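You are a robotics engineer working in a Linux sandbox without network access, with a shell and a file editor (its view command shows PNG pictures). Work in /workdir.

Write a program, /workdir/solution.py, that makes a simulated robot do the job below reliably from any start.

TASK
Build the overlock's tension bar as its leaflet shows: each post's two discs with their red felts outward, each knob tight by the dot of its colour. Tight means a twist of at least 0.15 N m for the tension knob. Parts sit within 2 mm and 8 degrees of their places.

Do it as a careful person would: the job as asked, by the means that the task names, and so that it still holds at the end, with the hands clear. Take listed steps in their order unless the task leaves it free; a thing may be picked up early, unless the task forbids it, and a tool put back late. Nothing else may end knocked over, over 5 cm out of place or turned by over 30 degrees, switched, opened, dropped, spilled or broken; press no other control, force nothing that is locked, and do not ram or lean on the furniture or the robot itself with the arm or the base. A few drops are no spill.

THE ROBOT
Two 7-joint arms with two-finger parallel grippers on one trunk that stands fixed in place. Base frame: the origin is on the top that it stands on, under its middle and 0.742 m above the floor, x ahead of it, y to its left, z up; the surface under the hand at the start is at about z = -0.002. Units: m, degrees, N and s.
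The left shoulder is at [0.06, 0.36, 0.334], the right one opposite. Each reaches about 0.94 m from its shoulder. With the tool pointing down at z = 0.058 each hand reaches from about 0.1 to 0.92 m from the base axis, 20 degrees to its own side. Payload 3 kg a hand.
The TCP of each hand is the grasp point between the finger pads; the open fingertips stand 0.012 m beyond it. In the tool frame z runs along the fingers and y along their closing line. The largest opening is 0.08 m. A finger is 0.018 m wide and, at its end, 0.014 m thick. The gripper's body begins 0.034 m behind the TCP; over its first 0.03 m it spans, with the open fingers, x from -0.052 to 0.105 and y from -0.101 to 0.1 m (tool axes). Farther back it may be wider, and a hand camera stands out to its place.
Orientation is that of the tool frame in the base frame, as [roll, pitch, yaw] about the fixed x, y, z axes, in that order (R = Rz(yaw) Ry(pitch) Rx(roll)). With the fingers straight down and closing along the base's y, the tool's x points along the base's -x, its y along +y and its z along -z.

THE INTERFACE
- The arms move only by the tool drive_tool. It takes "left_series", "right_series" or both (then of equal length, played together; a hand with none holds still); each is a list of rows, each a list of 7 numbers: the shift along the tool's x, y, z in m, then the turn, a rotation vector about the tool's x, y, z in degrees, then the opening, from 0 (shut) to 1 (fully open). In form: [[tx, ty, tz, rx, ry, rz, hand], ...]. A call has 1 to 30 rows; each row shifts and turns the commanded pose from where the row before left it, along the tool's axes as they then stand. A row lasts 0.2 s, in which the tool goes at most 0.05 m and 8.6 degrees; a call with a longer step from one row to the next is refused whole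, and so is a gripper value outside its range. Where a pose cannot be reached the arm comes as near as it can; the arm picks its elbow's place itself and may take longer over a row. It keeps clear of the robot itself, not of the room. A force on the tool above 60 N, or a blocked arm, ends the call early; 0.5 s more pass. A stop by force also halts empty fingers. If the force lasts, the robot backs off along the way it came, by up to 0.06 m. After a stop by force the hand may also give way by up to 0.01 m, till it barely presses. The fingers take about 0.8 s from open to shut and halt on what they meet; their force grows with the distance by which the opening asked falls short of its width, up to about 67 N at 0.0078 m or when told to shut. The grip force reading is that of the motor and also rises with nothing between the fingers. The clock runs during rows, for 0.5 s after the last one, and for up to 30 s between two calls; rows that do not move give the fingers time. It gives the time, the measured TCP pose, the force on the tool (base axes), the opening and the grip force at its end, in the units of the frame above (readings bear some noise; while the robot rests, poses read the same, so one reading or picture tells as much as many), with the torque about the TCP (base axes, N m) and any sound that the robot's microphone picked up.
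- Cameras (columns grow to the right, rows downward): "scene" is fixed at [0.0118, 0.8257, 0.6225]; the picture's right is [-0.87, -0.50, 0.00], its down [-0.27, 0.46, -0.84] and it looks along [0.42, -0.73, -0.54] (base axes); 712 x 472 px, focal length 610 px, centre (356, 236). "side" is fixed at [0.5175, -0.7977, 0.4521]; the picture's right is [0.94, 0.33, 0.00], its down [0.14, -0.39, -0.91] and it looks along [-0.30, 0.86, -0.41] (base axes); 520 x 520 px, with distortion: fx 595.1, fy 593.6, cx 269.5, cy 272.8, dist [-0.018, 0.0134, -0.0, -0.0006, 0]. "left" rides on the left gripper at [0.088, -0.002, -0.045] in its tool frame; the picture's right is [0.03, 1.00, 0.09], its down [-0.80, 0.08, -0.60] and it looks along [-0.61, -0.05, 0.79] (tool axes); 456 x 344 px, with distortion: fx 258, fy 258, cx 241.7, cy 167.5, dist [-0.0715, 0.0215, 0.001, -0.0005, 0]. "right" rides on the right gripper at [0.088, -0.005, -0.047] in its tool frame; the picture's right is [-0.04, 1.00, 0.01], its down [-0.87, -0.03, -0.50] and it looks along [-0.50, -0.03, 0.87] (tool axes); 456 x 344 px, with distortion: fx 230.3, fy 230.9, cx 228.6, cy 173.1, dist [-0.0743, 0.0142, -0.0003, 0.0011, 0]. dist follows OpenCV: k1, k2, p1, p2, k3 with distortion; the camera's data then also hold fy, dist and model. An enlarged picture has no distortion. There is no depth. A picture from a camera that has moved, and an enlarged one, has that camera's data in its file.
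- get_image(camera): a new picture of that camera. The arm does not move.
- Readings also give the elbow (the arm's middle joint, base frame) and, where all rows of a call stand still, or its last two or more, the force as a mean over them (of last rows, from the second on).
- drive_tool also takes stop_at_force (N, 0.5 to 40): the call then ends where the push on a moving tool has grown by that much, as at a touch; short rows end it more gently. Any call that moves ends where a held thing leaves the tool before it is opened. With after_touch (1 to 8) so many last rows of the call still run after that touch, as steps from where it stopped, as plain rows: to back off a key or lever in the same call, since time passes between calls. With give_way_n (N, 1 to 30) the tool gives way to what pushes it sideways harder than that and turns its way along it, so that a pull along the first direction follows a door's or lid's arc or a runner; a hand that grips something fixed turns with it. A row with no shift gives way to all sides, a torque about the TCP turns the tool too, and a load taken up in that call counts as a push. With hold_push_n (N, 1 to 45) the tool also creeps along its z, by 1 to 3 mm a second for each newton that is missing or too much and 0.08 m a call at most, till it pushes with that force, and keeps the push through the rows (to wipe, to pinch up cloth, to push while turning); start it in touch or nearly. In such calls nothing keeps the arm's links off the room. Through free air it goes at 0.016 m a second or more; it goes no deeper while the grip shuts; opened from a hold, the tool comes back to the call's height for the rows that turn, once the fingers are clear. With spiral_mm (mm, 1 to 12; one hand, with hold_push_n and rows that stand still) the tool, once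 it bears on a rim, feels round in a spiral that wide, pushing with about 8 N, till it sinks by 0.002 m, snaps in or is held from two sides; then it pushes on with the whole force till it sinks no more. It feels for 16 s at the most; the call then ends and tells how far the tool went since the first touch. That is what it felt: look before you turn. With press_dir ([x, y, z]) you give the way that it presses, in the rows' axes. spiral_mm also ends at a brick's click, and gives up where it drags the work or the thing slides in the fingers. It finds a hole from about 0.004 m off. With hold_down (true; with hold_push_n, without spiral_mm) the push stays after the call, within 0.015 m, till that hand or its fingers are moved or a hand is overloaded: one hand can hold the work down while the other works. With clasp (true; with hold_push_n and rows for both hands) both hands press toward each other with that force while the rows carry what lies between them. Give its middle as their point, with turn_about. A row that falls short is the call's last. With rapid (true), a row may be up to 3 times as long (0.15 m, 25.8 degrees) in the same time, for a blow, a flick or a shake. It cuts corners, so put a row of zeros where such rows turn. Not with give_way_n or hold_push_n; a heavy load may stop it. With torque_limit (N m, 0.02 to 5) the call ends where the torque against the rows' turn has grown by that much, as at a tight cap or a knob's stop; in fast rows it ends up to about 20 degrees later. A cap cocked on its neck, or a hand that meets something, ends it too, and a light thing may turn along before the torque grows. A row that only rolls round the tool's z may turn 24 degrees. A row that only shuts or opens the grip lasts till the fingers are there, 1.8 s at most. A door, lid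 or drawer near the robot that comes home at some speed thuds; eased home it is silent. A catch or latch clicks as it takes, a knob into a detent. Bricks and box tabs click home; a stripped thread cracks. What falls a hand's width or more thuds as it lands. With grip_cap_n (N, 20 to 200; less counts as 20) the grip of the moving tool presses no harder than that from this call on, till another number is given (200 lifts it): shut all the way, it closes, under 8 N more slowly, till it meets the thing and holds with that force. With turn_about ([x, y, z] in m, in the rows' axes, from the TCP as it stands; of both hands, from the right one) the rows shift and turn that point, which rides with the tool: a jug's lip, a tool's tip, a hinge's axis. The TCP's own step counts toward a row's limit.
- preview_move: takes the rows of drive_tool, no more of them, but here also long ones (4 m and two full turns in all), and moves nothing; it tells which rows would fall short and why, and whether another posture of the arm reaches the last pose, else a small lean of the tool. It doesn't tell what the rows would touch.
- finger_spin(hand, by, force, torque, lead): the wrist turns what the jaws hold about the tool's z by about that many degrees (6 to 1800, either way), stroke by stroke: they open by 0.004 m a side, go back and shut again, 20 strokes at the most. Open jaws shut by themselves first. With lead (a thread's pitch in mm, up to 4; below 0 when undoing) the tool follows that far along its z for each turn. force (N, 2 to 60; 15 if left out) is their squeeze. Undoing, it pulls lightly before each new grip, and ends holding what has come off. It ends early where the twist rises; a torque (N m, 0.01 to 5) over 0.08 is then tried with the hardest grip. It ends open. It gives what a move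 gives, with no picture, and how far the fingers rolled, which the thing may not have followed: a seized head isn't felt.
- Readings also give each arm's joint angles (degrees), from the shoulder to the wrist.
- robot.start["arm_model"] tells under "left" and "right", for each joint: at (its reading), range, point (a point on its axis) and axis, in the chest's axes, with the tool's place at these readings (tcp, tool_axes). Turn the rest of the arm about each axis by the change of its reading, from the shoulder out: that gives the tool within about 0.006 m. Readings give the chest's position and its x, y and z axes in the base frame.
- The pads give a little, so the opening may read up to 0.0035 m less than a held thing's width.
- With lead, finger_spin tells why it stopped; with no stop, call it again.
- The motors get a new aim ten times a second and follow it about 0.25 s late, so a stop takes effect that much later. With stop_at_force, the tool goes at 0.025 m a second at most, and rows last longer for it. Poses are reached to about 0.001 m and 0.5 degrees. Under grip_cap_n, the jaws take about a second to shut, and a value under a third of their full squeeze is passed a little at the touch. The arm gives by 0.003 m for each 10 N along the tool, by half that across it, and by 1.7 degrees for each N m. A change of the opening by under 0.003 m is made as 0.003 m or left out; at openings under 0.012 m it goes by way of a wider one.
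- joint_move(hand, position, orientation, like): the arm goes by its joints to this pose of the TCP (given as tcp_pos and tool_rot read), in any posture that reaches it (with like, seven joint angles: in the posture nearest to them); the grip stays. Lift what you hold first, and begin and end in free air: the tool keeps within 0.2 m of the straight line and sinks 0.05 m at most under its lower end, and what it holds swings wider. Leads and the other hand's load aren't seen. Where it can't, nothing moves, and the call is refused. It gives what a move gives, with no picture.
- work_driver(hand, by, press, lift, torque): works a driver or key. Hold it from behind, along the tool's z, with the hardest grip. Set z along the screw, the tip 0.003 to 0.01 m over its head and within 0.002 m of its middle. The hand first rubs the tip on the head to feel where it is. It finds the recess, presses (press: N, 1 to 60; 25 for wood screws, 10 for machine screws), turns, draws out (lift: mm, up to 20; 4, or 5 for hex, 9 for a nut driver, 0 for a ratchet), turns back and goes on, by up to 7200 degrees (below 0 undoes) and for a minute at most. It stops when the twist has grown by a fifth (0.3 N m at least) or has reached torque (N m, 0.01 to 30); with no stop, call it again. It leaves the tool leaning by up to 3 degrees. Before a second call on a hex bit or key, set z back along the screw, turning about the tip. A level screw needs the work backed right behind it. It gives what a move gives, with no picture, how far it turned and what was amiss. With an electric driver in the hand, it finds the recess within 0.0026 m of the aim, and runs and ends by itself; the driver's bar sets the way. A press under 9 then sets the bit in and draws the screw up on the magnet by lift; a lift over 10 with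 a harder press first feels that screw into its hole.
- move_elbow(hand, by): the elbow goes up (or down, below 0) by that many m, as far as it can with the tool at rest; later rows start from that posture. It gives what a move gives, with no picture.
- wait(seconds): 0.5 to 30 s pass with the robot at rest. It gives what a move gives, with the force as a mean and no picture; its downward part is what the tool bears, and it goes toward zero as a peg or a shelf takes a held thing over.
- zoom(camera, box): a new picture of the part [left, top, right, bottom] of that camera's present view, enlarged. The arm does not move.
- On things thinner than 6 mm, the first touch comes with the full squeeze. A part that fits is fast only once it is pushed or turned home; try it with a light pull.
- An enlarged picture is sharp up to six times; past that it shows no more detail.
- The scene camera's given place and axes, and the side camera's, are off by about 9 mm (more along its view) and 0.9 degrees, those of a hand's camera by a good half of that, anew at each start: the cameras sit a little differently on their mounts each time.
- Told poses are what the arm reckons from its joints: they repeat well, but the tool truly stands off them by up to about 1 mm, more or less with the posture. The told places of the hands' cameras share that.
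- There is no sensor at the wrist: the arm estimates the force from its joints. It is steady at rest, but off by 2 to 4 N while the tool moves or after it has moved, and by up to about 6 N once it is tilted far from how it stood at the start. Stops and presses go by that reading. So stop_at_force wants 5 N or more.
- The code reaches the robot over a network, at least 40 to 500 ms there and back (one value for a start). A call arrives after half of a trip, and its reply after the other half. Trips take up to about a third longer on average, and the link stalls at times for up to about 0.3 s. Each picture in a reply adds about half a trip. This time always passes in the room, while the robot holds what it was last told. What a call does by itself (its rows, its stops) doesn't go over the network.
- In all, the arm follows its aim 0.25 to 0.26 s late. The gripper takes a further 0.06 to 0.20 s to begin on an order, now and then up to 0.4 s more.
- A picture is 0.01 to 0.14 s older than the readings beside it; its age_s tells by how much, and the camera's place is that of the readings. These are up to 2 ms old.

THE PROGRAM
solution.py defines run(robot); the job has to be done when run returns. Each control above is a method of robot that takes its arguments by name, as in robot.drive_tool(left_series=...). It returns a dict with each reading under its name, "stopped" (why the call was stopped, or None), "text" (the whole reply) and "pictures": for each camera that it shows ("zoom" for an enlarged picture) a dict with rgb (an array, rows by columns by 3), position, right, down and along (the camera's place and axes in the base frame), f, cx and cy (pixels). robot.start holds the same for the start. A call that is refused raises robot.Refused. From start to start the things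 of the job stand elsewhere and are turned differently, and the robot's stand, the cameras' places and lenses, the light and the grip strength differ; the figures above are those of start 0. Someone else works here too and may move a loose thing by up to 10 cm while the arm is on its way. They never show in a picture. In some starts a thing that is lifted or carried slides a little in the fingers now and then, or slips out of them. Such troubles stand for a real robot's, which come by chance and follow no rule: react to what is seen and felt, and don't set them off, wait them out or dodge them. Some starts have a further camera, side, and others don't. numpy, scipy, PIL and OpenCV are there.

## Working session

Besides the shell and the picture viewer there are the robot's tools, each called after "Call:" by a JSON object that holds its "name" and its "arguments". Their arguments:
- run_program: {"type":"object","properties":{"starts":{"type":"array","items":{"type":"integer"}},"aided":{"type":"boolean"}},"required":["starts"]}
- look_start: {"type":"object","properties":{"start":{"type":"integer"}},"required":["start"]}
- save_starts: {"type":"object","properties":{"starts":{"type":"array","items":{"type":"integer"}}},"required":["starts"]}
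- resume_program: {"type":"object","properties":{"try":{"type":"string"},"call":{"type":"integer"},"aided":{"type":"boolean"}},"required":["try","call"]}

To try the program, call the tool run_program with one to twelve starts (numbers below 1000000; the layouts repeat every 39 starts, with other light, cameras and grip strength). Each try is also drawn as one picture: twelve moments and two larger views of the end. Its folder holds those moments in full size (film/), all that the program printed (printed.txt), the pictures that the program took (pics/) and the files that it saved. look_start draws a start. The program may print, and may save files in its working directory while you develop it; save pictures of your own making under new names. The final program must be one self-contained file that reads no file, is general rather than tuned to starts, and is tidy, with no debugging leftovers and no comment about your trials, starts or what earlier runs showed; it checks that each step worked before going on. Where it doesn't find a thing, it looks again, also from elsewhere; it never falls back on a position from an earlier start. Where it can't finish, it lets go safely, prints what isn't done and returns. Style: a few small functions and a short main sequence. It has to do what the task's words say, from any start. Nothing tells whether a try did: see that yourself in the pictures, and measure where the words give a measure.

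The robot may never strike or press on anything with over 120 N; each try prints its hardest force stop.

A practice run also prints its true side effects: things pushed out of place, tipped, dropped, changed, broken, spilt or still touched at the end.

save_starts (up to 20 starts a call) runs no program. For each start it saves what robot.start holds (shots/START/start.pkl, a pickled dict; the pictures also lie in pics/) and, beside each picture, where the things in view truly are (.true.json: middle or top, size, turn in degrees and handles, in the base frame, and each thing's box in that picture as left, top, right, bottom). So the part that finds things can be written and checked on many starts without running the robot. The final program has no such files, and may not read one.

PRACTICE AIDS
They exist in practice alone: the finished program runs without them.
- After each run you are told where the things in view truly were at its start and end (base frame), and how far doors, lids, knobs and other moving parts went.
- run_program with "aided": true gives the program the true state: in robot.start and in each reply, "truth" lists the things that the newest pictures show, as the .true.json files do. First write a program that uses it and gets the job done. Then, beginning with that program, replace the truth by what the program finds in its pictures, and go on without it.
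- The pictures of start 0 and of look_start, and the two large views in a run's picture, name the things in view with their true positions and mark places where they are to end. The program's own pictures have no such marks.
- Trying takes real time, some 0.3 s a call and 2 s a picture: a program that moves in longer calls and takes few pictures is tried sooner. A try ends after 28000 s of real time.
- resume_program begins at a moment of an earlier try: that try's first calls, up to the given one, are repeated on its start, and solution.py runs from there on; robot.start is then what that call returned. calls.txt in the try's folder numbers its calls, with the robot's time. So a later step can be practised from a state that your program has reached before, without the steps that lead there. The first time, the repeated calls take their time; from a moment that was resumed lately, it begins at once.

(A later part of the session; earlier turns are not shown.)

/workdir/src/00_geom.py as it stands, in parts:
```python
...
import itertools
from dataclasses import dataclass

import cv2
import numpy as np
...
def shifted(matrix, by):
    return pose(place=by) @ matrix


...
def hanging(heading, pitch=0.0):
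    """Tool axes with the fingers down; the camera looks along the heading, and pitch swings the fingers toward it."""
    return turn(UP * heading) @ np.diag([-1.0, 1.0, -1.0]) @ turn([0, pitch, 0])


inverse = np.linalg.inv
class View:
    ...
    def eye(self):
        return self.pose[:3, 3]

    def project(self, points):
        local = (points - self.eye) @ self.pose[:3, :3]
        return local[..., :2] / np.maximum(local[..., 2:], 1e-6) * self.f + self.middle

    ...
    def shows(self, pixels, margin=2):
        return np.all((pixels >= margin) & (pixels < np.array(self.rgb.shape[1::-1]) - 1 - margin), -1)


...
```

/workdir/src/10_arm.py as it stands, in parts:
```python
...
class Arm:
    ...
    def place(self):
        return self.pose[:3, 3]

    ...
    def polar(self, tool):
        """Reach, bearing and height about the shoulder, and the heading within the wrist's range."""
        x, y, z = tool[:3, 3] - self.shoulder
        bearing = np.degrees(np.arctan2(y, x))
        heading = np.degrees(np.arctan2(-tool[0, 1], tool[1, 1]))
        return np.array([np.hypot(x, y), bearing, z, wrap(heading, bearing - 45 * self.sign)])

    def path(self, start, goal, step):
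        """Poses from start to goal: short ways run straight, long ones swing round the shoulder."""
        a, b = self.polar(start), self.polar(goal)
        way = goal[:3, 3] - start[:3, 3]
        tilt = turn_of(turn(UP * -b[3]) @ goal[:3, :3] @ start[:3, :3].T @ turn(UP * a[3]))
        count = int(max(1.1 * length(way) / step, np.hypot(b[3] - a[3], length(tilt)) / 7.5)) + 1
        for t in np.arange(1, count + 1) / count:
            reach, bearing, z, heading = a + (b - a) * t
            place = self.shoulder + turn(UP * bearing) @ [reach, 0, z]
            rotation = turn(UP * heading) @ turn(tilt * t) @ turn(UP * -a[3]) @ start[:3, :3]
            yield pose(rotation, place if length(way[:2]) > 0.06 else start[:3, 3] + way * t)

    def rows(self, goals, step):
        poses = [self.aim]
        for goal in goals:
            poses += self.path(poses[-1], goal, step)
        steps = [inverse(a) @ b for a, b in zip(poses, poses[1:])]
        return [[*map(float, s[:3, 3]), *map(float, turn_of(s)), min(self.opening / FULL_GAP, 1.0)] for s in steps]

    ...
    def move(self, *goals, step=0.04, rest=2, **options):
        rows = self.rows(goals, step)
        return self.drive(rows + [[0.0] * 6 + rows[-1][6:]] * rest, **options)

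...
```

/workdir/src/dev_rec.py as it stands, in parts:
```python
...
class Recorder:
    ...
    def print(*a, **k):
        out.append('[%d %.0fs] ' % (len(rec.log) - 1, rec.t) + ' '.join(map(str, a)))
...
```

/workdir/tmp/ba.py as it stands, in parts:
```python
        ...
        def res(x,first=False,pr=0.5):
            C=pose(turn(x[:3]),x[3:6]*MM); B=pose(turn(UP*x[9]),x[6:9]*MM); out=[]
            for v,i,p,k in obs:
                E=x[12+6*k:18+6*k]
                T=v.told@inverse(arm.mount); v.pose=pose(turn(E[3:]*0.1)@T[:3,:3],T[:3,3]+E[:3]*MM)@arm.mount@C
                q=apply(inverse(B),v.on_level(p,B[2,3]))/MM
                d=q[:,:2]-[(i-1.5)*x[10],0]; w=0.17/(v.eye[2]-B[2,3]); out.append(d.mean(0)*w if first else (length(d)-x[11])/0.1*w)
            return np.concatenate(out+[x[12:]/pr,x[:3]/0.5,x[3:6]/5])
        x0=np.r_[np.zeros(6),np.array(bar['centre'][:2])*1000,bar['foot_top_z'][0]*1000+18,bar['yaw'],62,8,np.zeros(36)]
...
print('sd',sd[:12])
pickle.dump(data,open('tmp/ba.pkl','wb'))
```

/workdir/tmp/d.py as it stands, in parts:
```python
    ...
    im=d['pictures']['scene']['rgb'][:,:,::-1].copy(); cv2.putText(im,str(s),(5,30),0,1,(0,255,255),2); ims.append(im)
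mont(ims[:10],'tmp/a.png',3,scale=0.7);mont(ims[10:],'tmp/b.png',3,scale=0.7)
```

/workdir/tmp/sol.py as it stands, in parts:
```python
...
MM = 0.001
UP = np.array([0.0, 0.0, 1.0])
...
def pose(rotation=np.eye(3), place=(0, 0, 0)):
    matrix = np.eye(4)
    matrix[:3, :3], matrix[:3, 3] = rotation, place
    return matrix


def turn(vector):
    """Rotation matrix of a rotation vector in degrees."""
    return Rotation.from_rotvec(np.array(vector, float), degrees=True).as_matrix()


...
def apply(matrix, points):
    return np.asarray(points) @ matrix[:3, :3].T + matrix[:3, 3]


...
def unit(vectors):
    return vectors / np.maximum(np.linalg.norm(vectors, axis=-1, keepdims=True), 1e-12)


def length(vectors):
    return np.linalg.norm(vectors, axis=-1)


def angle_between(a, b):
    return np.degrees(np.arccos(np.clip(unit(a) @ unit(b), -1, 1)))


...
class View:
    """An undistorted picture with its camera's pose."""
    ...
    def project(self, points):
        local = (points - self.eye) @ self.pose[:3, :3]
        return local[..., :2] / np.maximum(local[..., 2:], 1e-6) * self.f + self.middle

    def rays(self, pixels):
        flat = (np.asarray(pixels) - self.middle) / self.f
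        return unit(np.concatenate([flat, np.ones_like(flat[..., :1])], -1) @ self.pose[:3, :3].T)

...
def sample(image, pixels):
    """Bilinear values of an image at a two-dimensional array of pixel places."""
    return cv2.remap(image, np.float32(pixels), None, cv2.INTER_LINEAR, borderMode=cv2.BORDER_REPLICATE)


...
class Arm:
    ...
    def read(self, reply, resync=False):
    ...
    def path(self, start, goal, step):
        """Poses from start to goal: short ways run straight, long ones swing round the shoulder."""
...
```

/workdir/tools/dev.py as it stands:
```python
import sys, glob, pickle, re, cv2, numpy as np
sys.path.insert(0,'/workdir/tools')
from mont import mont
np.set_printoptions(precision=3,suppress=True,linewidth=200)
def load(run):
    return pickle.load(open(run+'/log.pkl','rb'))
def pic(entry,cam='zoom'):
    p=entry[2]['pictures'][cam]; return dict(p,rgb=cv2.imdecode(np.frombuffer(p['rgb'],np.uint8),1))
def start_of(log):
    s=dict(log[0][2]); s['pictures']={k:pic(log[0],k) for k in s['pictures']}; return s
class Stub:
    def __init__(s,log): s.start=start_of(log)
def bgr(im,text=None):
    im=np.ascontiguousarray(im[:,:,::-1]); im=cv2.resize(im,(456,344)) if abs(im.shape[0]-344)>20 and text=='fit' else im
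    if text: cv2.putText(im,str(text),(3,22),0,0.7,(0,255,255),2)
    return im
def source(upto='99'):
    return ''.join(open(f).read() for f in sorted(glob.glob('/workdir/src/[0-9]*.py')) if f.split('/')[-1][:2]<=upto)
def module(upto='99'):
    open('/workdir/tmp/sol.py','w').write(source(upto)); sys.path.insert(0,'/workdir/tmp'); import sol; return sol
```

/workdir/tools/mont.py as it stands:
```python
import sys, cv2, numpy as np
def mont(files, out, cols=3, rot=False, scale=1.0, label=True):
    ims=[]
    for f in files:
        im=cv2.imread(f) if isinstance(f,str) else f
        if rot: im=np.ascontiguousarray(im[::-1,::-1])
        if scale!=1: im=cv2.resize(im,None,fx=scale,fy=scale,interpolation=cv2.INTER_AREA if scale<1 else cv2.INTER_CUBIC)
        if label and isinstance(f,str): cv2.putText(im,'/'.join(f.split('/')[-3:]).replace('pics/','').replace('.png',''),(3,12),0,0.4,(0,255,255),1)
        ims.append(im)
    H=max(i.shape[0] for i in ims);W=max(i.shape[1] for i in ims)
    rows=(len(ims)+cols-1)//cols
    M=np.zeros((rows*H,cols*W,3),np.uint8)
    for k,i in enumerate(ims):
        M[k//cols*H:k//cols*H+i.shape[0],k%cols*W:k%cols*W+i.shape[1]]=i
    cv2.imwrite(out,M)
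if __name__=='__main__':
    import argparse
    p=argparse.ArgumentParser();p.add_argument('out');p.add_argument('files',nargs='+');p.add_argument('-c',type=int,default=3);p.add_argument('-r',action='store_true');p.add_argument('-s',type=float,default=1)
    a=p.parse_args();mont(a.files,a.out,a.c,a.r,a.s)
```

```bash
cd /workdir; sed -i 's|x\[:3\]/0.5,x\[3:6\]/5\]|x[:3]/0.4,x[3:6]/5,(x[10:11]-62)*1000]|; s/pr=0.5/pr=0.3/' tmp/ba.py; python3 tmp/ba.py | cut -c1-140; cat > tmp/v.py <<'EOF'
import sys; sys.path.insert(0,'tools')
from dev import *
S=module('10'); from sol import *
data=pickle.load(open('tmp/ba.pkl','rb'))
A=[];P=[]
def grid(im,x0,y0,s,step=5):
    im=bgr(im.astype(np.uint8))
    for k in range(-100,100,step):
        u=int(round((k-x0)*s)); v=int(round((k-y0)*s))
        im[::4,u:u+1]=(0,255,0) if u>=0 else im[::4,u:u+1]; im[v:v+1,::4]=(0,255,0) if v>=0 else im[v:v+1,::4]
        cv2.putText(im,str(k),(u+1,10),0,.35,(0,255,255)); cv2.putText(im,str(k),(0,v-1),0,.35,(0,255,255))
    return im
for (run,side),x in data.items():
    log=load(run); arm=Arm(Stub(log),side); C=pose(turn(x[:3]),x[3:6]*MM); B=pose(turn(UP*x[9]),x[6:9]*MM)@pose(place=[0,0.024,0])
    acc=[]
    for e in log:
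        if e[0]=='zoom' and e[3][1]==side and e[3][0]=='finger' and abs(e[3][3]-0.04)<0.002:
            v=View(pic(e),C); v.pose=arm.mount@C; s,g=e[3][2:]
            Y,Z=np.meshgrid(np.arange(-5,17,1/9),np.arange(-13,17,1/9))
            A.append(grid((sample(v.rgb,v.project(np.stack([Y*0+9,s*(Y+g*500),Z],-1)*MM))/255)**0.6*255,-5,-13,9))
    best={}
    for e in log:
        if e[0]=='zoom' and e[3][1]==side and e[3][0]=='post':
            v=View(pic(e),C); c=apply(B,[(e[3][3]-1.5)*0.062,0,0]); d=v.eye-c; el=d[2]/length(d)
            best[length(d)*(el+0.01)**1]=(v,c,d)
    v,c,d=best[min(best)]; t=unit(np.cross(d,UP))
    Y,Z=np.meshgrid(np.arange(-13,13,1/7.5),np.arange(-8,44,1/7.5))
    P.append(grid(sample(v.rgb,v.project(c+(Y[...,None]*t+Z[...,None]*UP)*MM)),-13,-8,7.5)); print(t@B[:3,:3], d@B[:3,:3])
mont(A,'tmp/a.png',8);mont(P,'tmp/b.png',8)
mont(['tmp/a.png','tmp/b.png'],'tmp/a.png',1,label=False)
EOF
python3 tmp/v.py
```

```text
_start0 left 13 rms 0.042 rot [ 0.482 -0.168 -0.436] t [-3.476  0.337 -5.651] bar [  0.482 -23.569   3.26 ] 0.09 [62.    7.96] E [0.184 0.10
_start0 right 18 rms 0.058 rot [ 0.023  0.405 -0.268] t [ 1.808  2.64  -4.622] bar [ -0.302 -23.219   3.255] 0.00 [62.     7.963] E [0.126 0
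start17 left 19 rms 0.046 rot [0.516 0.086 0.134] t [0.988 0.437 4.225] bar [ -0.206 -23.74    4.59 ] 0.35 [62.     7.934] E [0.071 0.118 0.
start17 right 19 rms 0.053 rot [ 0.111 -0.318 -0.326] t [ 0.274  1.548 -1.373] bar [  0.329 -24.123   4.917] 0.30 [62.     7.998] E [0.116 0
start19 left 18 rms 0.058 rot [ 0.308 -0.127 -0.165] t [-3.544  4.935  2.613] bar [ -0.165 -23.539   4.465] 0.38 [62.     8.006] E [0.085 0.
start19 right 19 rms 0.054 rot [0.108 0.406 0.11 ] t [5.235 1.367 3.973] bar [  0.235 -23.572   4.263] 0.23 [62.     7.976] E [0.129 0.141 0
_start4 left 20 rms 0.064 rot [ 0.368 -0.425  0.16 ] t [ 0.088  0.227 11.395] bar [  0.125 -24.066   4.504] 0.43 [62.     7.993] E [0.105 0.
_start4 right 17 rms 0.043 rot [-0.049 -0.293  0.18 ] t [ 0.081  0.302 -5.64 ] bar [  0.391 -24.834   4.257] 0.77 [62.     8.005] E [0.148 0
sd [0.04  0.111 0.165 0.347 0.633 0.817 0.227 0.232 0.99  0.194 0.001 0.004]
[ 0.874 -0.485  0.   ] [0.024 0.044 0.115]
[0.271 0.962 0.   ] [-0.037  0.011  0.118]
[ 0.866 -0.501  0.   ] [0.02  0.034 0.111]
[0.114 0.993 0.   ] [-0.034  0.004  0.119]
[ 0.975 -0.223  0.   ] [0.01  0.046 0.115]
[0.42  0.907 0.   ] [-0.03   0.014  0.117]
[-0.527  0.85   0.   ] [-0.029 -0.018  0.105]
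[-0.906 -0.423  0.   ] [ 0.023 -0.05   0.12 ]
```

View /workdir/tmp/a.png

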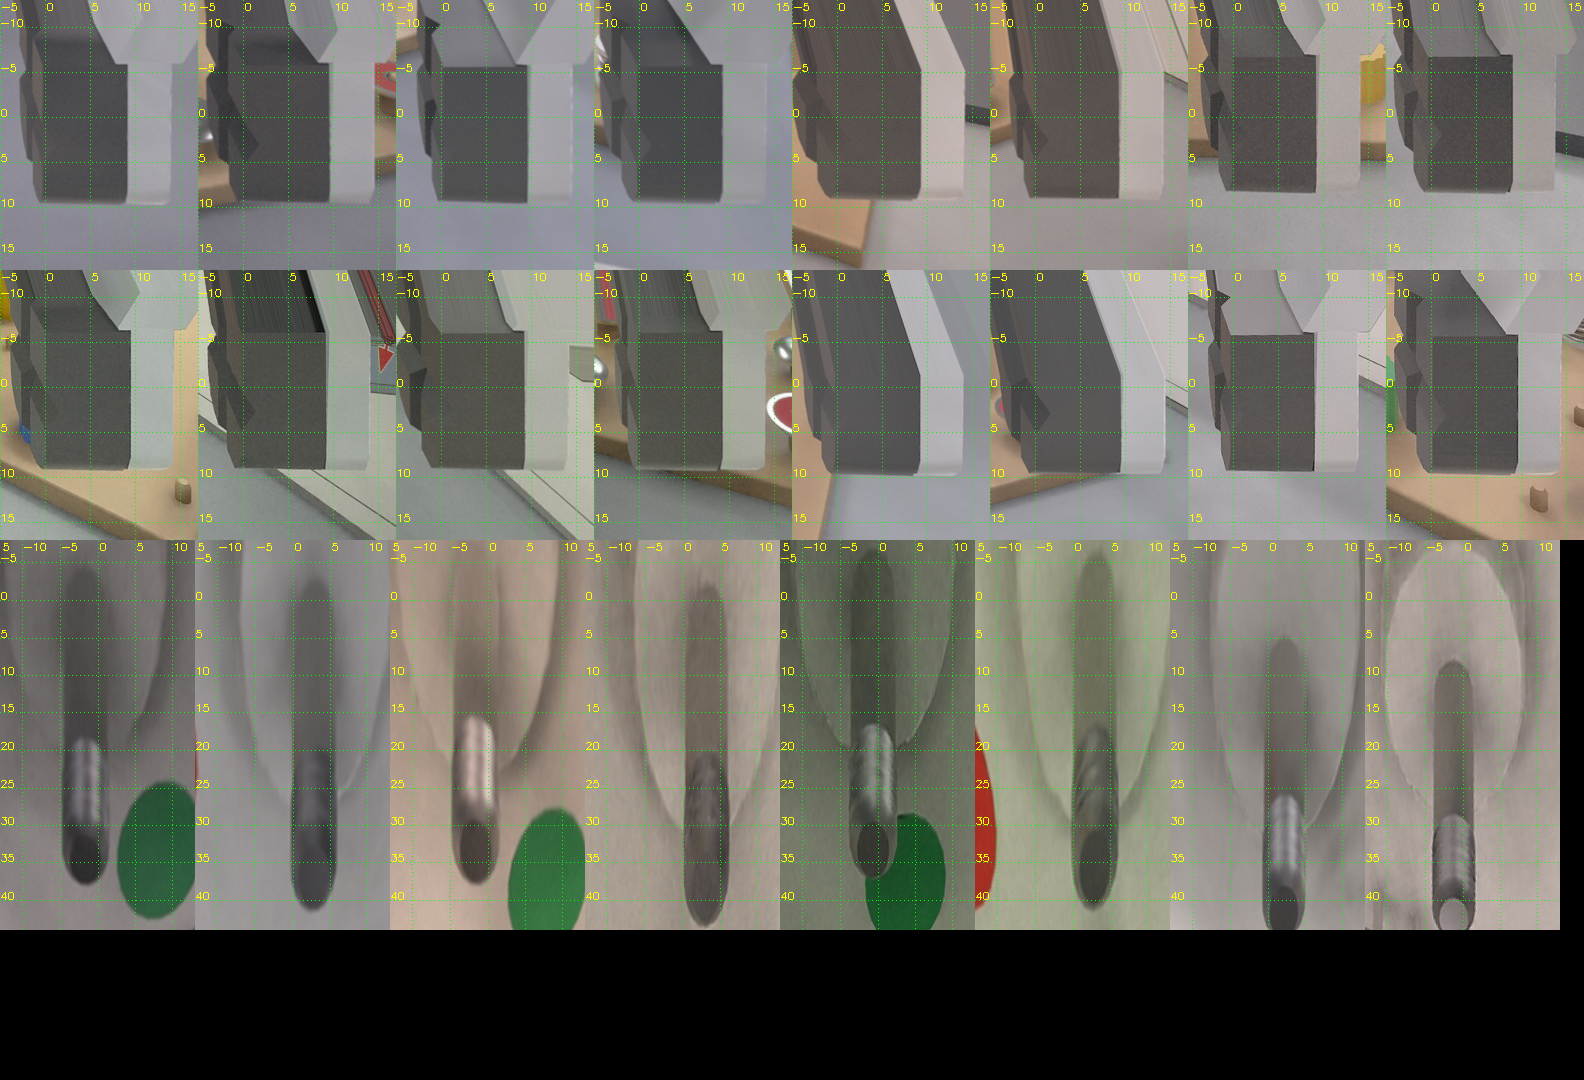

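```bash
cd /workdir; python3 - <<'EOF'
s=open('src/00_geom.py').read()
s=s.replace("from dataclasses import dataclass\n","from dataclasses import dataclass\nfrom functools import cached_property\n")
s=s.replace('''    def project(self, points):''','''    @cached_property
    def logs(self):
        """Smoothed log colours, in which an edge is as strong in shade as in light."""
        return np.log(cv2.GaussianBlur(np.float32(self.rgb), (0, 0), 1.2) + 20)

    def project(self, points):''')
open('src/00_geom.py','w').write(s)
EOF
cat > src/20_edges.py <<'EOF'


# ---------------------------------------------------------------- fitting outlines to pictures
# An outline is an array [point, 2, 3]: points on a thing's edges, each with a second point just along the edge.

def ring(radius, z=0.0, count=48, middle=(0, 0)):
    angles = np.linspace(0, 2 * np.pi, count, endpoint=False)[:, None] + [0, 1e-3]
    return np.stack([middle[0] + radius * np.cos(angles), middle[1] + radius * np.sin(angles), z + 0 * angles], -1)


def line(start, end, count):
    share = np.linspace(0, 1, count)[:, None, None] + [[0], [1e-3]]
    return np.multiply(start, 1 - share) + np.multiply(end, share)


def edge_pixels(view, outline):
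    pixels = view.project(outline)
    return pixels[:, 0], unit(pixels[:, 1] - pixels[:, 0])[:, ::-1] * [1, -1]


def best_shift(view, outline, reach, grain):
    """The shift across the line of sight, within reach, that lays an outline best on the picture's edges."""
    middle = outline[:, 0].mean(0)
    scale = view.scale(middle)
    logs = cv2.GaussianBlur(view.logs, (0, 0), 0.6 * grain * scale) * np.float32(grain * scale / 8)
    du, dv = cv2.Sobel(logs, -1, 1, 0), cv2.Sobel(logs, -1, 0, 1)
    tensor = np.stack([(du * du).sum(2), (du * dv).sum(2), (dv * dv).sum(2)], -1)
    steps = np.arange(-int(reach / grain), int(reach / grain) + 1) * grain
    shifts = np.array([s for s in itertools.product(steps, steps) if np.hypot(*s) <= reach])
    pixels, normals = edge_pixels(view, outline)
    places = pixels + shifts[:, None] * scale
    uu, uv, vv = np.moveaxis(sample(tensor, places), -1, 0)
    across = uu * normals[:, 0] ** 2 + 2 * uv * normals[:, 0] * normals[:, 1] + vv * normals[:, 1] ** 2
    strength = np.sqrt(uu + vv)
    score = ((across / (uu + vv + 1e-9)) ** 6 * strength / (strength + 0.04) * view.shows(places)).mean(1)
    return view.pose[:3, :2] @ shifts[score.argmax()], score.max()


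def nearest_edges(view, outline, reach):
    """For each point of an outline: the picture's edge within reach of it, the normal, and how sure it is (0 to 1)."""
    pixels, normals = edge_pixels(view, outline)
    span = max(reach * view.scale(outline[:, 0].mean(0)), 2.0) + 1
    steps = np.arange(-int(2 * span), int(2 * span) + 1) / 2
    places = pixels[:, None] + normals[:, None] * steps[:, None]
    along = (normals[:, ::-1] * [1, -1])[:, None]
    profile = sum(sample(view.logs, places + along * k) for k in (-2, 0, 2)) / 3
    slope = length(ndimage.gaussian_filter1d(profile, 1.5, axis=1, order=1, mode="nearest")) * 2
    before, here, after = slope[:, :-2], slope[:, 1:-1], slope[:, 2:]
    sure = here ** 2 / (here ** 2 + 0.015 ** 2) * (here >= before) * (here > after)
    pick = np.arange(len(pixels)), (sure * here ** 0.3 * np.exp(-(steps[1:-1] / span) ** 2)).argmax(1)
    fine = (after - before)[pick] / np.maximum(2 * (2 * here - before - after)[pick], 1e-9)
    found = pixels + normals * (steps[1:-1][pick[1]] + np.clip(fine, -1, 1) / 2)[:, None]
    return found, normals, sure[pick] * view.shows(found, 3)


def misses(view, outline, edges):
    """Distances in pixels from an outline's points to their edges."""
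    return ((view.project(outline[:, 0]) - edges[0]) * edges[1]).sum(1)


def softened(errors):
    """Residuals that count less and less once they pass 1."""
    return np.sign(errors) * np.sqrt(np.log1p(errors ** 2))
EOF
cat > tmp/gba.py <<'EOF'
import sys; sys.path.insert(0,'tools')
from dev import *
S=module('20'); from sol import *
data=pickle.load(open('tmp/ba.pkl','rb'))
def finger(s,g,G): 
    y=s*(g*500+G[1]); return np.concatenate([line([G[0],y,0],[G[0],y,7],12),line([G[0],y-s*1.5,G[2]],[G[0],y-s*8,G[2]],12)])*MM
def post(i,G,eye):
    c=np.array([(i-1.5)*62,G[3],0]); t=unit(np.cross(eye/MM-c,UP))
    return np.concatenate([ring(8,0,40,[(i-1.5)*62,0]),ring(G[5],G[4],16,c[:2])]+[line(c+s*t*G[6]+UP*18,c+s*t*G[6]+UP*27,6) for s in (-1,1)])*MM
G=np.array([9,9.1,9.3,21,38,2.2,2.7]); cams=[]
for (run,side),x in data.items():
    log=load(run); arm=Arm(Stub(log),side); k=-1; obs=[]
    for e in log:
        if e[0]=='zoom' and e[3][1]==side:
            if e[3][0]=='bar': k+=1
            if e[3][0]=='post' or (e[3][0]=='finger' and k>=0): obs.append([View(pic(e),np.eye(4)),e[3],k,None])
    cams.append([arm,obs,np.r_[x[:10],x[12:]],run,side])
def outl(arm,o,x,G):
    v,tag,k,_=o; C=pose(turn(x[:3]),x[3:6]*MM)
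    if tag[0]=='finger': v.pose=arm.mount@C; return finger(tag[2],tag[3],G)
    B=pose(turn(UP*x[9]),x[6:9]*MM);E=x[10+6*k:16+6*k]
    T=v.told@inverse(arm.mount); v.pose=pose(turn(E[3:]*0.1)@T[:3,:3],T[:3,3]+E[:3]*MM)@arm.mount@C
    return apply(B,post(tag[3],G,apply(inverse(B),v.eye)))
def res(arm,obs,x,G):
    return np.concatenate([softened(misses(o[0],outl(arm,o,x,G),o[3])/0.7)*o[3][2] for o in obs]+[x[10:]/0.3,x[:3]/0.4,x[3:6]/5])
for it,reach in enumerate([1.2,1,0.6,0.6,0.4,0.3,0.3,0.3,0.3,.3]):
    N=7+46*len(cams); H=np.zeros((N,N)); b=np.zeros(N)
    for n,(arm,obs,x,_,_) in enumerate(cams):
        for o in obs: o[3]=nearest_edges(o[0],outl(arm,o,x,G),reach*MM)
        z=np.r_[G,x]; r=res(arm,obs,x,G); J=np.array([(res(arm,obs,(z+d)[7:],(z+d)[:7])-r)/1e-4 for d in np.eye(53)*1e-4]).T
        ix=np.r_[0:7,7+46*n:7+46*n+46]; H[np.ix_(ix,ix)]+=J.T@J; b[ix]+=J.T@r
    d=-np.linalg.solve(H,b)*0.7; G+=d[:7]
    for n,c in enumerate(cams): c[2]=c[2]+d[7+46*n:53+46*n]
print(G,np.sqrt(np.diag(inverse(H)))[:17])
for arm,obs,x,run,side in cams:
    fm=[np.median((misses(o[0],outl(arm,o,x,G),o[3])).reshape(2,12),1) for o in obs if o[1][0]=='finger']
    print(run[-7:],side,x[:10],x[10:].reshape(6,6).std(0),np.abs(fm).max(0)); data[run,side]=x
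pickle.dump(data,open('tmp/gba.pkl','wb'))
EOF
time python3 tmp/gba.py
```

```text
[ 8.423  9.475  9.061 21.491 37.79   2.655  2.626] [0.083 0.008 0.348 0.012 0.028 0.011 0.01  0.038 0.033 0.016 0.075 0.228 0.288 0.135 0.148 0.368 0.031]
_start0 left [  0.588  -0.104  -0.598  -4.065   1.018  -6.217 237.125  22.69   19.478  81.22 ] [0.205 0.213 0.199 0.127 0.089 0.105] [1.281 0.691]
_start0 right [  0.014   0.415  -0.3     1.931   3.091  -5.078 236.933  22.389  19.721  81.082] [0.136 0.109 0.24  0.212 0.088 0.271] [0.623 0.294]
start17 left [  0.599   0.066   0.063   0.99    0.771   3.991 224.824  23.324  14.369  74.372] [0.156 0.205 0.156 0.065 0.061 0.196] [1.67  1.589]
start17 right [  0.135  -0.327  -0.282   0.408   1.257  -1.609 225.12   23.501  14.769  74.267] [0.201 0.256 0.153 0.155 0.076 0.153] [1.168 0.43 ]
start19 left [  0.187  -0.11   -0.241  -3.506   5.053   2.487 272.541  15.033  13.698  71.485] [0.199 0.184 0.169 0.076 0.074 0.196] [0.992 0.433]
start19 right [  0.141   0.394   0.108   5.325   1.631   3.54  272.445  15.671  13.436  71.266] [0.15  0.169 0.192 0.102 0.077 0.207] [1.226 2.051]
_start4 left [  0.453  -0.489   0.019  -0.089   0.894  10.703 250.736  25.331  17.126 -72.445] [0.158 0.284 0.254 0.099 0.078 0.121] [1.01  0.912]
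_start4 right [  0.049  -0.378   0.493   0.081   0.827  -6.46  250.313  25.006  17.017 -72.561] [0.15  0.118 0.18  0.089 0.073 0.251] [1.162 0.443]
real	0m19.538s
user	0m19.232s
sys	0m0.580s
```

```bash
cd /workdir; cat > tmp/v.py <<'EOF'
import sys; sys.path.insert(0,'tools')
from dev import *
S=module('20'); from sol import *
from scipy.signal import find_peaks
data=pickle.load(open('tmp/gba.pkl','rb'))
prof={};ims={}
for (run,side),x in data.items():
    log=load(run); C=pose(turn(x[:3]),x[3:6]*MM); table=x[8]*MM-0.0223
    for e in log:
        if e[0]=='zoom' and e[3][1]==side and e[3][0]=='far':
            v=View(pic(e),C); t=e[3][2]; n=t['name']+str(t['tilt'])
            c=np.array([*t['centre'][:2],t['foot_top_z'][1]])
            if angle_between(v.eye-c,UP)>14 or t['tilt']not in(0,180): continue
            if n=='tension disc0': c[2]-=0.003
            r={'tension disc0':[13.2],'tension disc180':[11.3,13.2],'tension knob0':[7,13]}.get(n,[9,3.3])
            O=np.concatenate([ring(q*MM) for q in r]); c0=c.copy()
            for reach in (1.5,1,.5):
                ed=nearest_edges(v,O+c,reach*MM)
                s=optimize.least_squares(lambda d:softened(misses(v,O*(1+d[2]/13)+c+np.r_[d[:2],0]*MM,ed))*ed[2],np.zeros(3)).x; c=c+np.r_[s[:2],0]*MM
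            R,A=np.meshgrid(np.arange(0,16,0.05),np.radians(np.arange(0,360,1.)))
            px=v.project(c+np.stack([R*np.cos(A),R*np.sin(A),0*R],-1)*MM)
            prof.setdefault(n,[]).append(length(np.gradient(sample(v.logs,px),axis=1)).mean(0)); ims[n]=bgr(sample(v.rgb,px))
            prof.setdefault(n+'d',[]).append(np.r_[(c-c0)[:2],np.array(t['foot_top_z'])-table]/MM)
for n,p in prof.items():
    if n[-1]=='d': print('   ',np.median(p,0),np.mean(p,0),np.std(p,0)); continue
    p=np.mean(p,0); k=find_peaks(p,prominence=0.003)[0]; print(n,len(prof[n]),k*0.05,p[k])
mont(list(ims.values()),'tmp/a.png',5)
EOF
python3 tmp/v.py
```

```text
tension knob0 8 [ 7.3  13.25] [0.04  0.025]
    [-0.361 -0.336  7.864 26.822] [-0.612 -0.281  7.009 25.634] [0.576 0.321 2.9   2.699]
looper spring0 4 [3.  9.2] [0.111 0.057]
    [-0.744 -0.451  7.931 23.931] [-0.806 -0.545  7.964 23.964] [0.486 0.377 0.583 0.583]
tension disc180 8 [ 2.5  3.3  4.5 11.5 13.5] [0.052 0.074 0.046 0.047 0.037]
    [ 0.044 -0.15  16.602 20.602] [-0.053 -0.061 16.82  20.82 ] [0.604 0.38  0.439 0.439]
tension disc0 10 [ 2.7   3.25 10.15 13.5 ] [0.062 0.054 0.032 0.03 ]
    [-0.464  0.152 16.567 20.567] [-0.187  0.066 16.712 20.712] [0.848 0.345 0.448 0.448]
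needle spring0 5 [3.15 9.  ] [0.104 0.048]
    [ 0.009 -0.161  7.531 23.531] [ 0.002 -0.351  7.535 23.535] [0.402 0.301 0.324 0.324]
```

View /workdir/tmp/a.png

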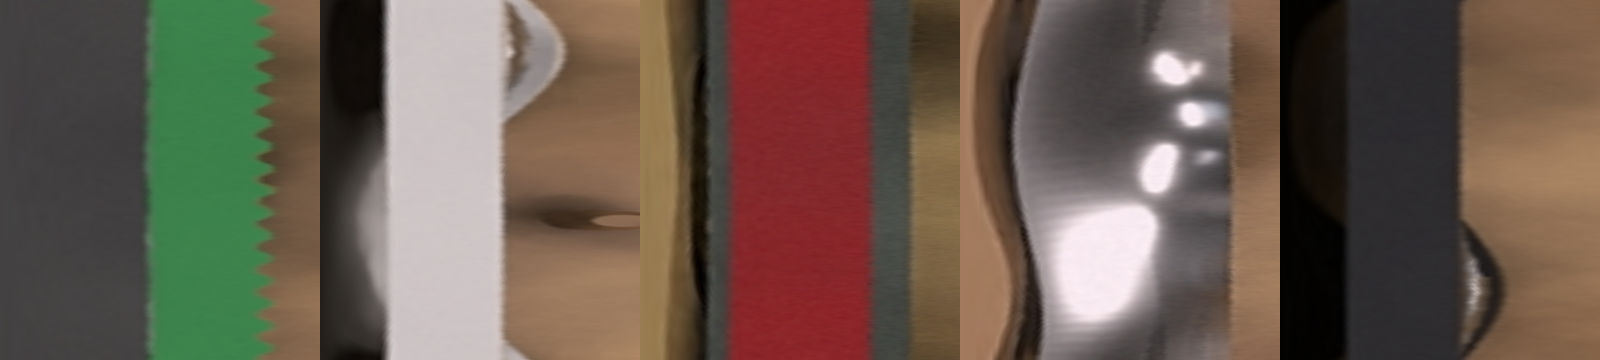

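```bash
cd /workdir; cat > tmp/v.py <<'EOF'
import sys; sys.path.insert(0,'tools')
from dev import *
S=module('20'); from sol import *
data=pickle.load(open('tmp/gba.pkl','rb'))
def stereo_points(a, b):
    sift = cv2.SIFT_create(contrastThreshold=0.015)
    (ka, da), (kb, db) = (sift.detectAndCompute(cv2.cvtColor(v.rgb, cv2.COLOR_RGB2GRAY), None) for v in (a, b))
    pairs = cv2.BFMatcher(crossCheck=True).match(da, db)
    ra, rb = a.rays([ka[m.queryIdx].pt for m in pairs]), b.rays([kb[m.trainIdx].pt for m in pairs])
    normal = np.cross(ra, rb)
    depth = (np.cross(b.eye - a.eye, rb) * normal).sum(1) / np.maximum(length(normal) ** 2, 1e-9)
    return (a.eye + ra * depth[:, None])[(abs(unit(normal) @ (b.eye - a.eye)) < 3 * MM) & (depth > 0.15) & (depth < 0.9)]
out=[]
for run in sorted(glob.glob('runs/006_*')):
    log=load(run); P=[]
    for side in ('left','right'):
        x=data[run,side]; C=pose(turn(x[:3]),x[3:6]*MM); table=x[8]*MM-0.0223
        V=[View(pic(e),C) for e in log if e[0]=='zoom' and e[3][:2]==('survey',side)]
        P+=[stereo_points(a,b) for a,b in zip(V,V[1:])]
    P=np.concatenate(P); Q=P[(P[:,2]>table+0.03)&(P[:,0]>0.3)]; print(run,len(P),len(Q))
    im=np.zeros((400,560,3),np.uint8)
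    for p in P: cv2.circle(im,(int(280+p[1]*400),int(p[0]*400)),1,(255,255,255) if p[2]>table+0.03 else (0,0,255) if p[2]>-0.05 else (255,0,0))
    out.append(im)
    rng=np.random.default_rng(0)
    for k in range(3):
        if len(Q)<10: break
        T=Q[rng.integers(len(Q),size=(500,3))]; n=unit(np.cross(T[:,1]-T[:,0],T[:,2]-T[:,0])); ok=(abs(((Q[None]-T[:,:1])*n[:,None]).sum(-1))<0.002)&(length(n)>0.5)[:,None]
        b=ok.sum(1).argmax(); I=Q[ok[b]]; Q=Q[~ok[b]]; n=np.linalg.svd(I-I.mean(0))[2][2]; n*=np.sign(n[2])
        print('  ',len(I),'lean %.1f az %.1f'%(np.degrees(np.arcsin(n[2])),np.degrees(np.arctan2(-n[1],-n[0]))),I.min(0),I.max(0),'foot x at y=0: %.3f'%((I.mean(0)@n-table*n[2])/n[0]))
mont(out,'tmp/a.png',2,scale=0.8)
EOF
python3 tmp/v.py
```

```text
runs/006_start0 281 119
   87 lean 30.5 az 9.1 [ 0.452 -0.324  0.03 ] [0.604 0.492 0.124] foot x at y=0: 0.502
   10 lean 34.8 az 10.2 [ 0.443 -0.122  0.038] [0.557 0.505 0.122] foot x at y=0: 0.498
   6 lean 45.6 az -169.9 [ 0.435 -0.319  0.059] [0.592 0.49  0.14 ] foot x at y=0: 0.609
runs/006_start17 247 107
   80 lean 30.5 az -8.0 [ 0.43  -0.438  0.023] [0.561 0.363 0.114] foot x at y=0: 0.468
   9 lean 24.0 az -8.7 [ 0.434 -0.369  0.031] [0.547 0.286 0.066] foot x at y=0: 0.471
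   6 lean 30.9 az -7.9 [ 0.434 -0.387  0.028] [0.541 0.332 0.103] foot x at y=0: 0.464
runs/006_start19 323 180
   105 lean 30.4 az -4.8 [ 0.402 -0.421  0.028] [0.506 0.197 0.185] foot x at y=0: 0.410
   33 lean 29.7 az -5.1 [ 0.424 -0.387  0.025] [0.512 0.382 0.157] foot x at y=0: 0.415
   19 lean 29.2 az -4.7 [ 0.401 -0.394  0.028] [0.504 0.107 0.16 ] foot x at y=0: 0.407
runs/006_start4 178 45
   32 lean 30.4 az 12.2 [ 0.448 -0.1    0.028] [0.577 0.49  0.115] foot x at y=0: 0.525
   6 lean 30.6 az -169.2 [ 0.405 -0.032  0.044] [0.568 0.432 0.245] foot x at y=0: 0.591
```

```bash
cd /workdir; python3 - <<'EOF'
s=open('src/10_arm.py').read()
s=s.replace("def path(self, start, goal, step):","def path(self, start, goal, step, twist):").replace("length(tilt)) / 7.5))","length(tilt)) / twist))").replace("def rows(self, goals, step):","def rows(self, goals, step, twist=7.5):").replace("self.path(poses[-1], goal, step)","self.path(poses[-1], goal, step, twist)")
open('src/10_arm.py','w').write(s)
EOF
cat > tmp/exp.py <<'EOF'

import re
def run(robot):
    arms = [Arm(robot, 'left'), Arm(robot, 'right')]
    park = lambda a: pose(hanging(a.sign * 25), [0.42, a.sign * 0.53, 0.45])
    for a in arms:
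        print(a.move(shifted(a.aim, UP * (0.40 - a.place[2])), park(a)), a.joints)
    kinds=set()
    pts=[(0.216,0.483),(0.303,0.465),(0.205,0.432),(0.183,0.33),(0.28,0.36),(0.16,0.15)]
    k={8:0,47:1,86:2}[{0.5555:8,0.5378:47,0.5339:86}[robot.start['left_tcp_pos'][0]]]
    for x,y in pts[2*k:2*k+2]:
        for a in arms:
            a.opening=0.034
            for pitch in (0,-12,15):
                out=''
                for rel in range(-150,151,30):
                    b=a.polar(pose(place=[x,y,0]))[1]
                    T=pose(hanging(b-45*a.sign+rel,pitch),[x,y,0.022])
                    t=robot.preview_move(**{a.side+'_series':a.rows([shifted(T,UP*0.08),T],0.1,25)})['text']; kinds.add(re.sub(r'[\d.]+','#',re.sub(r'rows? [\d, to]+','R ',t)))
                    m=re.findall(r'short by ([\d.]+) m and ([\d.]+)',t)
                    out+=' %9s'%(('B' if 'body' in t else 'O' if 'other arm' in t else 'r')+('%d/%d'%(float(m[-1][0])*1000,float(m[-1][1])))+('+' if 'another posture' in t else '') if m else 'ok')
                print((x,y),a.side[0],'%3d'%pitch,out)
    print('\n'.join(kinds))
EOF
cat src/00_geom.py src/10_arm.py tmp/exp.py src/dev_rec.py > solution.py
```

```text
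(no output)
```

Call:
{"name": "run_program", "arguments": {"starts": [8,47,86], "aided": true}}

```text
start 8: the program ran to its end; ended at 57 s after 134 calls; force stops 0; side effects: none; picture: runs/007_start8/film.png
truly, at the start (base frame, m): tension bar middle [0.211, 0.11, 0.027], turned -82.0 degrees; tension disc middle [0.216, 0.483, 0.015], turned 68.0 degrees; tension disc middle [0.303, 0.465, 0.015], turned -105.0 degrees; needle spring middle [0.264, -0.286, 0.012], turned -75.0 degrees; tension disc middle [0.293, 0.414, 0.015], turned 83.0 degrees; tension disc middle [0.205, 0.432, 0.015], turned 94.0 degrees; needle spring middle [0.361, -0.248, 0.012], turned 161.0 degrees; tension disc middle [0.194, 0.381, 0.015], turned -110.0 degrees; tension disc middle [0.282, 0.363, 0.015], turned 83.0 degrees; looper spring middle [0.263, -0.204, 0.012], turned 105.0 degrees; tension disc middle [0.271, 0.311, 0.015], turned -128.0 degrees; tension disc middle [0.183, 0.33, 0.015], turned 69.0 degrees; looper spring middle [0.258, -0.143, 0.012], turned 63.0 degrees; tension knob middle [0.435, -0.24, 0.014], turned 141.0 degrees; tension knob middle [0.441, -0.097, 0.006], turned -89.0 degrees; tension knob middle [0.424, -0.284, 0.014], turned 87.0 degrees
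truly, at the end (base frame, m): tension bar middle [0.211, 0.11, 0.027], turned -82.0 degrees; tension disc middle [0.216, 0.483, 0.015], turned 68.0 degrees; tension disc middle [0.303, 0.465, 0.015], turned -105.0 degrees; needle spring middle [0.264, -0.286, 0.012], turned -75.0 degrees; tension disc middle [0.293, 0.414, 0.015], turned 83.0 degrees; tension disc middle [0.205, 0.432, 0.015], turned 94.0 degrees; needle spring middle [0.361, -0.248, 0.012], turned 161.0 degrees; tension disc middle [0.194, 0.381, 0.015], turned -110.0 degrees; tension disc middle [0.282, 0.363, 0.015], turned 83.0 degrees; looper spring middle [0.263, -0.204, 0.012], turned 105.0 degrees; tension disc middle [0.271, 0.311, 0.015], turned -128.0 degrees; tension disc middle [0.183, 0.33, 0.015], turned 69.0 degrees; looper spring middle [0.258, -0.143, 0.012], turned 63.0 degrees; tension knob middle [0.435, -0.24, 0.014], turned 141.0 degrees; tension knob middle [0.441, -0.097, 0.006], turned -89.0 degrees; tension knob middle [0.424, -0.284, 0.014], turned 87.0 degrees
real 66 s [134 8s] left hand would fall short: R (R : the arm would meet the robot's body; short by # m and # degrees; no clear posture reaches the last pose from here; it does with the tool turned by [-#, -#,

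start 47: the program ran to its end; ended at 32 s after 134 calls; force stops 0; side effects: none; picture: runs/007_start47/film.png
truly, at the start (base frame, m): tension bar middle [0.211, 0.11, 0.027], turned -82.0 degrees; tension disc middle [0.216, 0.483, 0.015], turned 68.0 degrees; tension disc middle [0.303, 0.465, 0.015], turned -105.0 degrees; needle spring middle [0.264, -0.286, 0.012], turned -75.0 degrees; tension disc middle [0.293, 0.414, 0.015], turned 83.0 degrees; tension disc middle [0.205, 0.432, 0.015], turned 94.0 degrees; needle spring middle [0.361, -0.248, 0.012], turned 161.0 degrees; tension disc middle [0.194, 0.381, 0.015], turned -110.0 degrees; tension disc middle [0.282, 0.363, 0.015], turned 83.0 degrees; looper spring middle [0.263, -0.204, 0.012], turned 105.0 degrees; tension disc middle [0.271, 0.311, 0.015], turned -128.0 degrees; tension disc middle [0.183, 0.33, 0.015], turned 69.0 degrees; looper spring middle [0.258, -0.143, 0.012], turned 63.0 degrees; tension knob middle [0.435, -0.24, 0.014], turned 141.0 degrees; tension knob middle [0.441, -0.097, 0.006], turned -89.0 degrees; tension knob middle [0.424, -0.284, 0.014], turned 87.0 degrees
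truly, at the end (base frame, m): tension bar middle [0.211, 0.11, 0.027], turned -82.0 degrees; tension disc middle [0.216, 0.483, 0.015], turned 68.0 degrees; tension disc middle [0.303, 0.465, 0.015], turned -105.0 degrees; tension disc middle [0.293, 0.414, 0.015], turned 83.0 degrees; tension disc middle [0.205, 0.432, 0.015], turned 94.0 degrees; tension disc middle [0.194, 0.381, 0.015], turned -110.0 degrees; tension disc middle [0.282, 0.363, 0.015], turned 83.0 degrees; looper spring middle [0.263, -0.204, 0.012], turned 105.0 degrees; tension disc middle [0.271, 0.311, 0.015], turned -128.0 degrees; tension disc middle [0.183, 0.33, 0.015], turned 69.0 degrees; looper spring middle [0.258, -0.143, 0.012], turned 63.0 degrees; tension knob middle [0.435, -0.24, 0.014], turned 141.0 degrees; tension knob middle [0.441, -0.097, 0.006], turned -89.0 degrees; tension knob middle [0.424, -0.284, 0.014], turned 87.0 degrees; tension knob middle [0.307, -0.2, 0.014], turned 64.0 degrees; tension bar leaflet middle [0.523, 0.34, 0.129], turned -83.0 degrees
real 57 s [134 7s] right hand would fall short: R (R : the arm would meet the robot's body; short by # m and # degrees; no clear posture reaches the last pose from here; it does with the tool turned by [#, #, #

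start 86: the program ran to its end; ended at 21 s after 134 calls; force stops 0; side effects: none; picture: runs/007_start86/film.png
truly, at the start (base frame, m): tension bar middle [0.211, 0.11, 0.027], turned -82.0 degrees; tension disc middle [0.216, 0.483, 0.015], turned 68.0 degrees; tension disc middle [0.303, 0.465, 0.015], turned -105.0 degrees; needle spring middle [0.264, -0.286, 0.012], turned -75.0 degrees; tension disc middle [0.293, 0.414, 0.015], turned 83.0 degrees; tension disc middle [0.205, 0.432, 0.015], turned 94.0 degrees; needle spring middle [0.361, -0.248, 0.012], turned 161.0 degrees; tension disc middle [0.194, 0.381, 0.015], turned -110.0 degrees; tension disc middle [0.282, 0.363, 0.015], turned 83.0 degrees; looper spring middle [0.263, -0.204, 0.012], turned 105.0 degrees; tension disc middle [0.271, 0.311, 0.015], turned -128.0 degrees; tension disc middle [0.183, 0.33, 0.015], turned 69.0 degrees; looper spring middle [0.258, -0.143, 0.012], turned 63.0 degrees; tension knob middle [0.435, -0.24, 0.014], turned 141.0 degrees; tension knob middle [0.441, -0.097, 0.006], turned -89.0 degrees; tension knob middle [0.424, -0.284, 0.014], turned 87.0 degrees
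truly, at the end (base frame, m): tension bar middle [0.211, 0.11, 0.027], turned -82.0 degrees; tension disc middle [0.216, 0.483, 0.015], turned 68.0 degrees; tension disc middle [0.303, 0.465, 0.015], turned -105.0 degrees; needle spring middle [0.264, -0.286, 0.012], turned -75.0 degrees; tension disc middle [0.293, 0.414, 0.015], turned 83.0 degrees; tension disc middle [0.205, 0.432, 0.015], turned 94.0 degrees; needle spring middle [0.361, -0.248, 0.012], turned 161.0 degrees; tension disc middle [0.194, 0.381, 0.015], turned -110.0 degrees; tension disc middle [0.282, 0.363, 0.015], turned 83.0 degrees; looper spring middle [0.263, -0.204, 0.012], turned 105.0 degrees; tension disc middle [0.271, 0.311, 0.015], turned -128.0 degrees; tension disc middle [0.183, 0.33, 0.015], turned 69.0 degrees; looper spring middle [0.258, -0.143, 0.012], turned 63.0 degrees; tension knob middle [0.435, -0.24, 0.014], turned 141.0 degrees; tension knob middle [0.441, -0.097, 0.006], turned -89.0 degrees; tension knob middle [0.424, -0.284, 0.014], turned 87.0 degrees
real 32 s [134 8s] left hand would fall short: R (R : joint # at its end (# is at the shoulder); short by # m and # degrees; another posture of the arm reaches the last pose)
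left hand would fall short: R (R :
```

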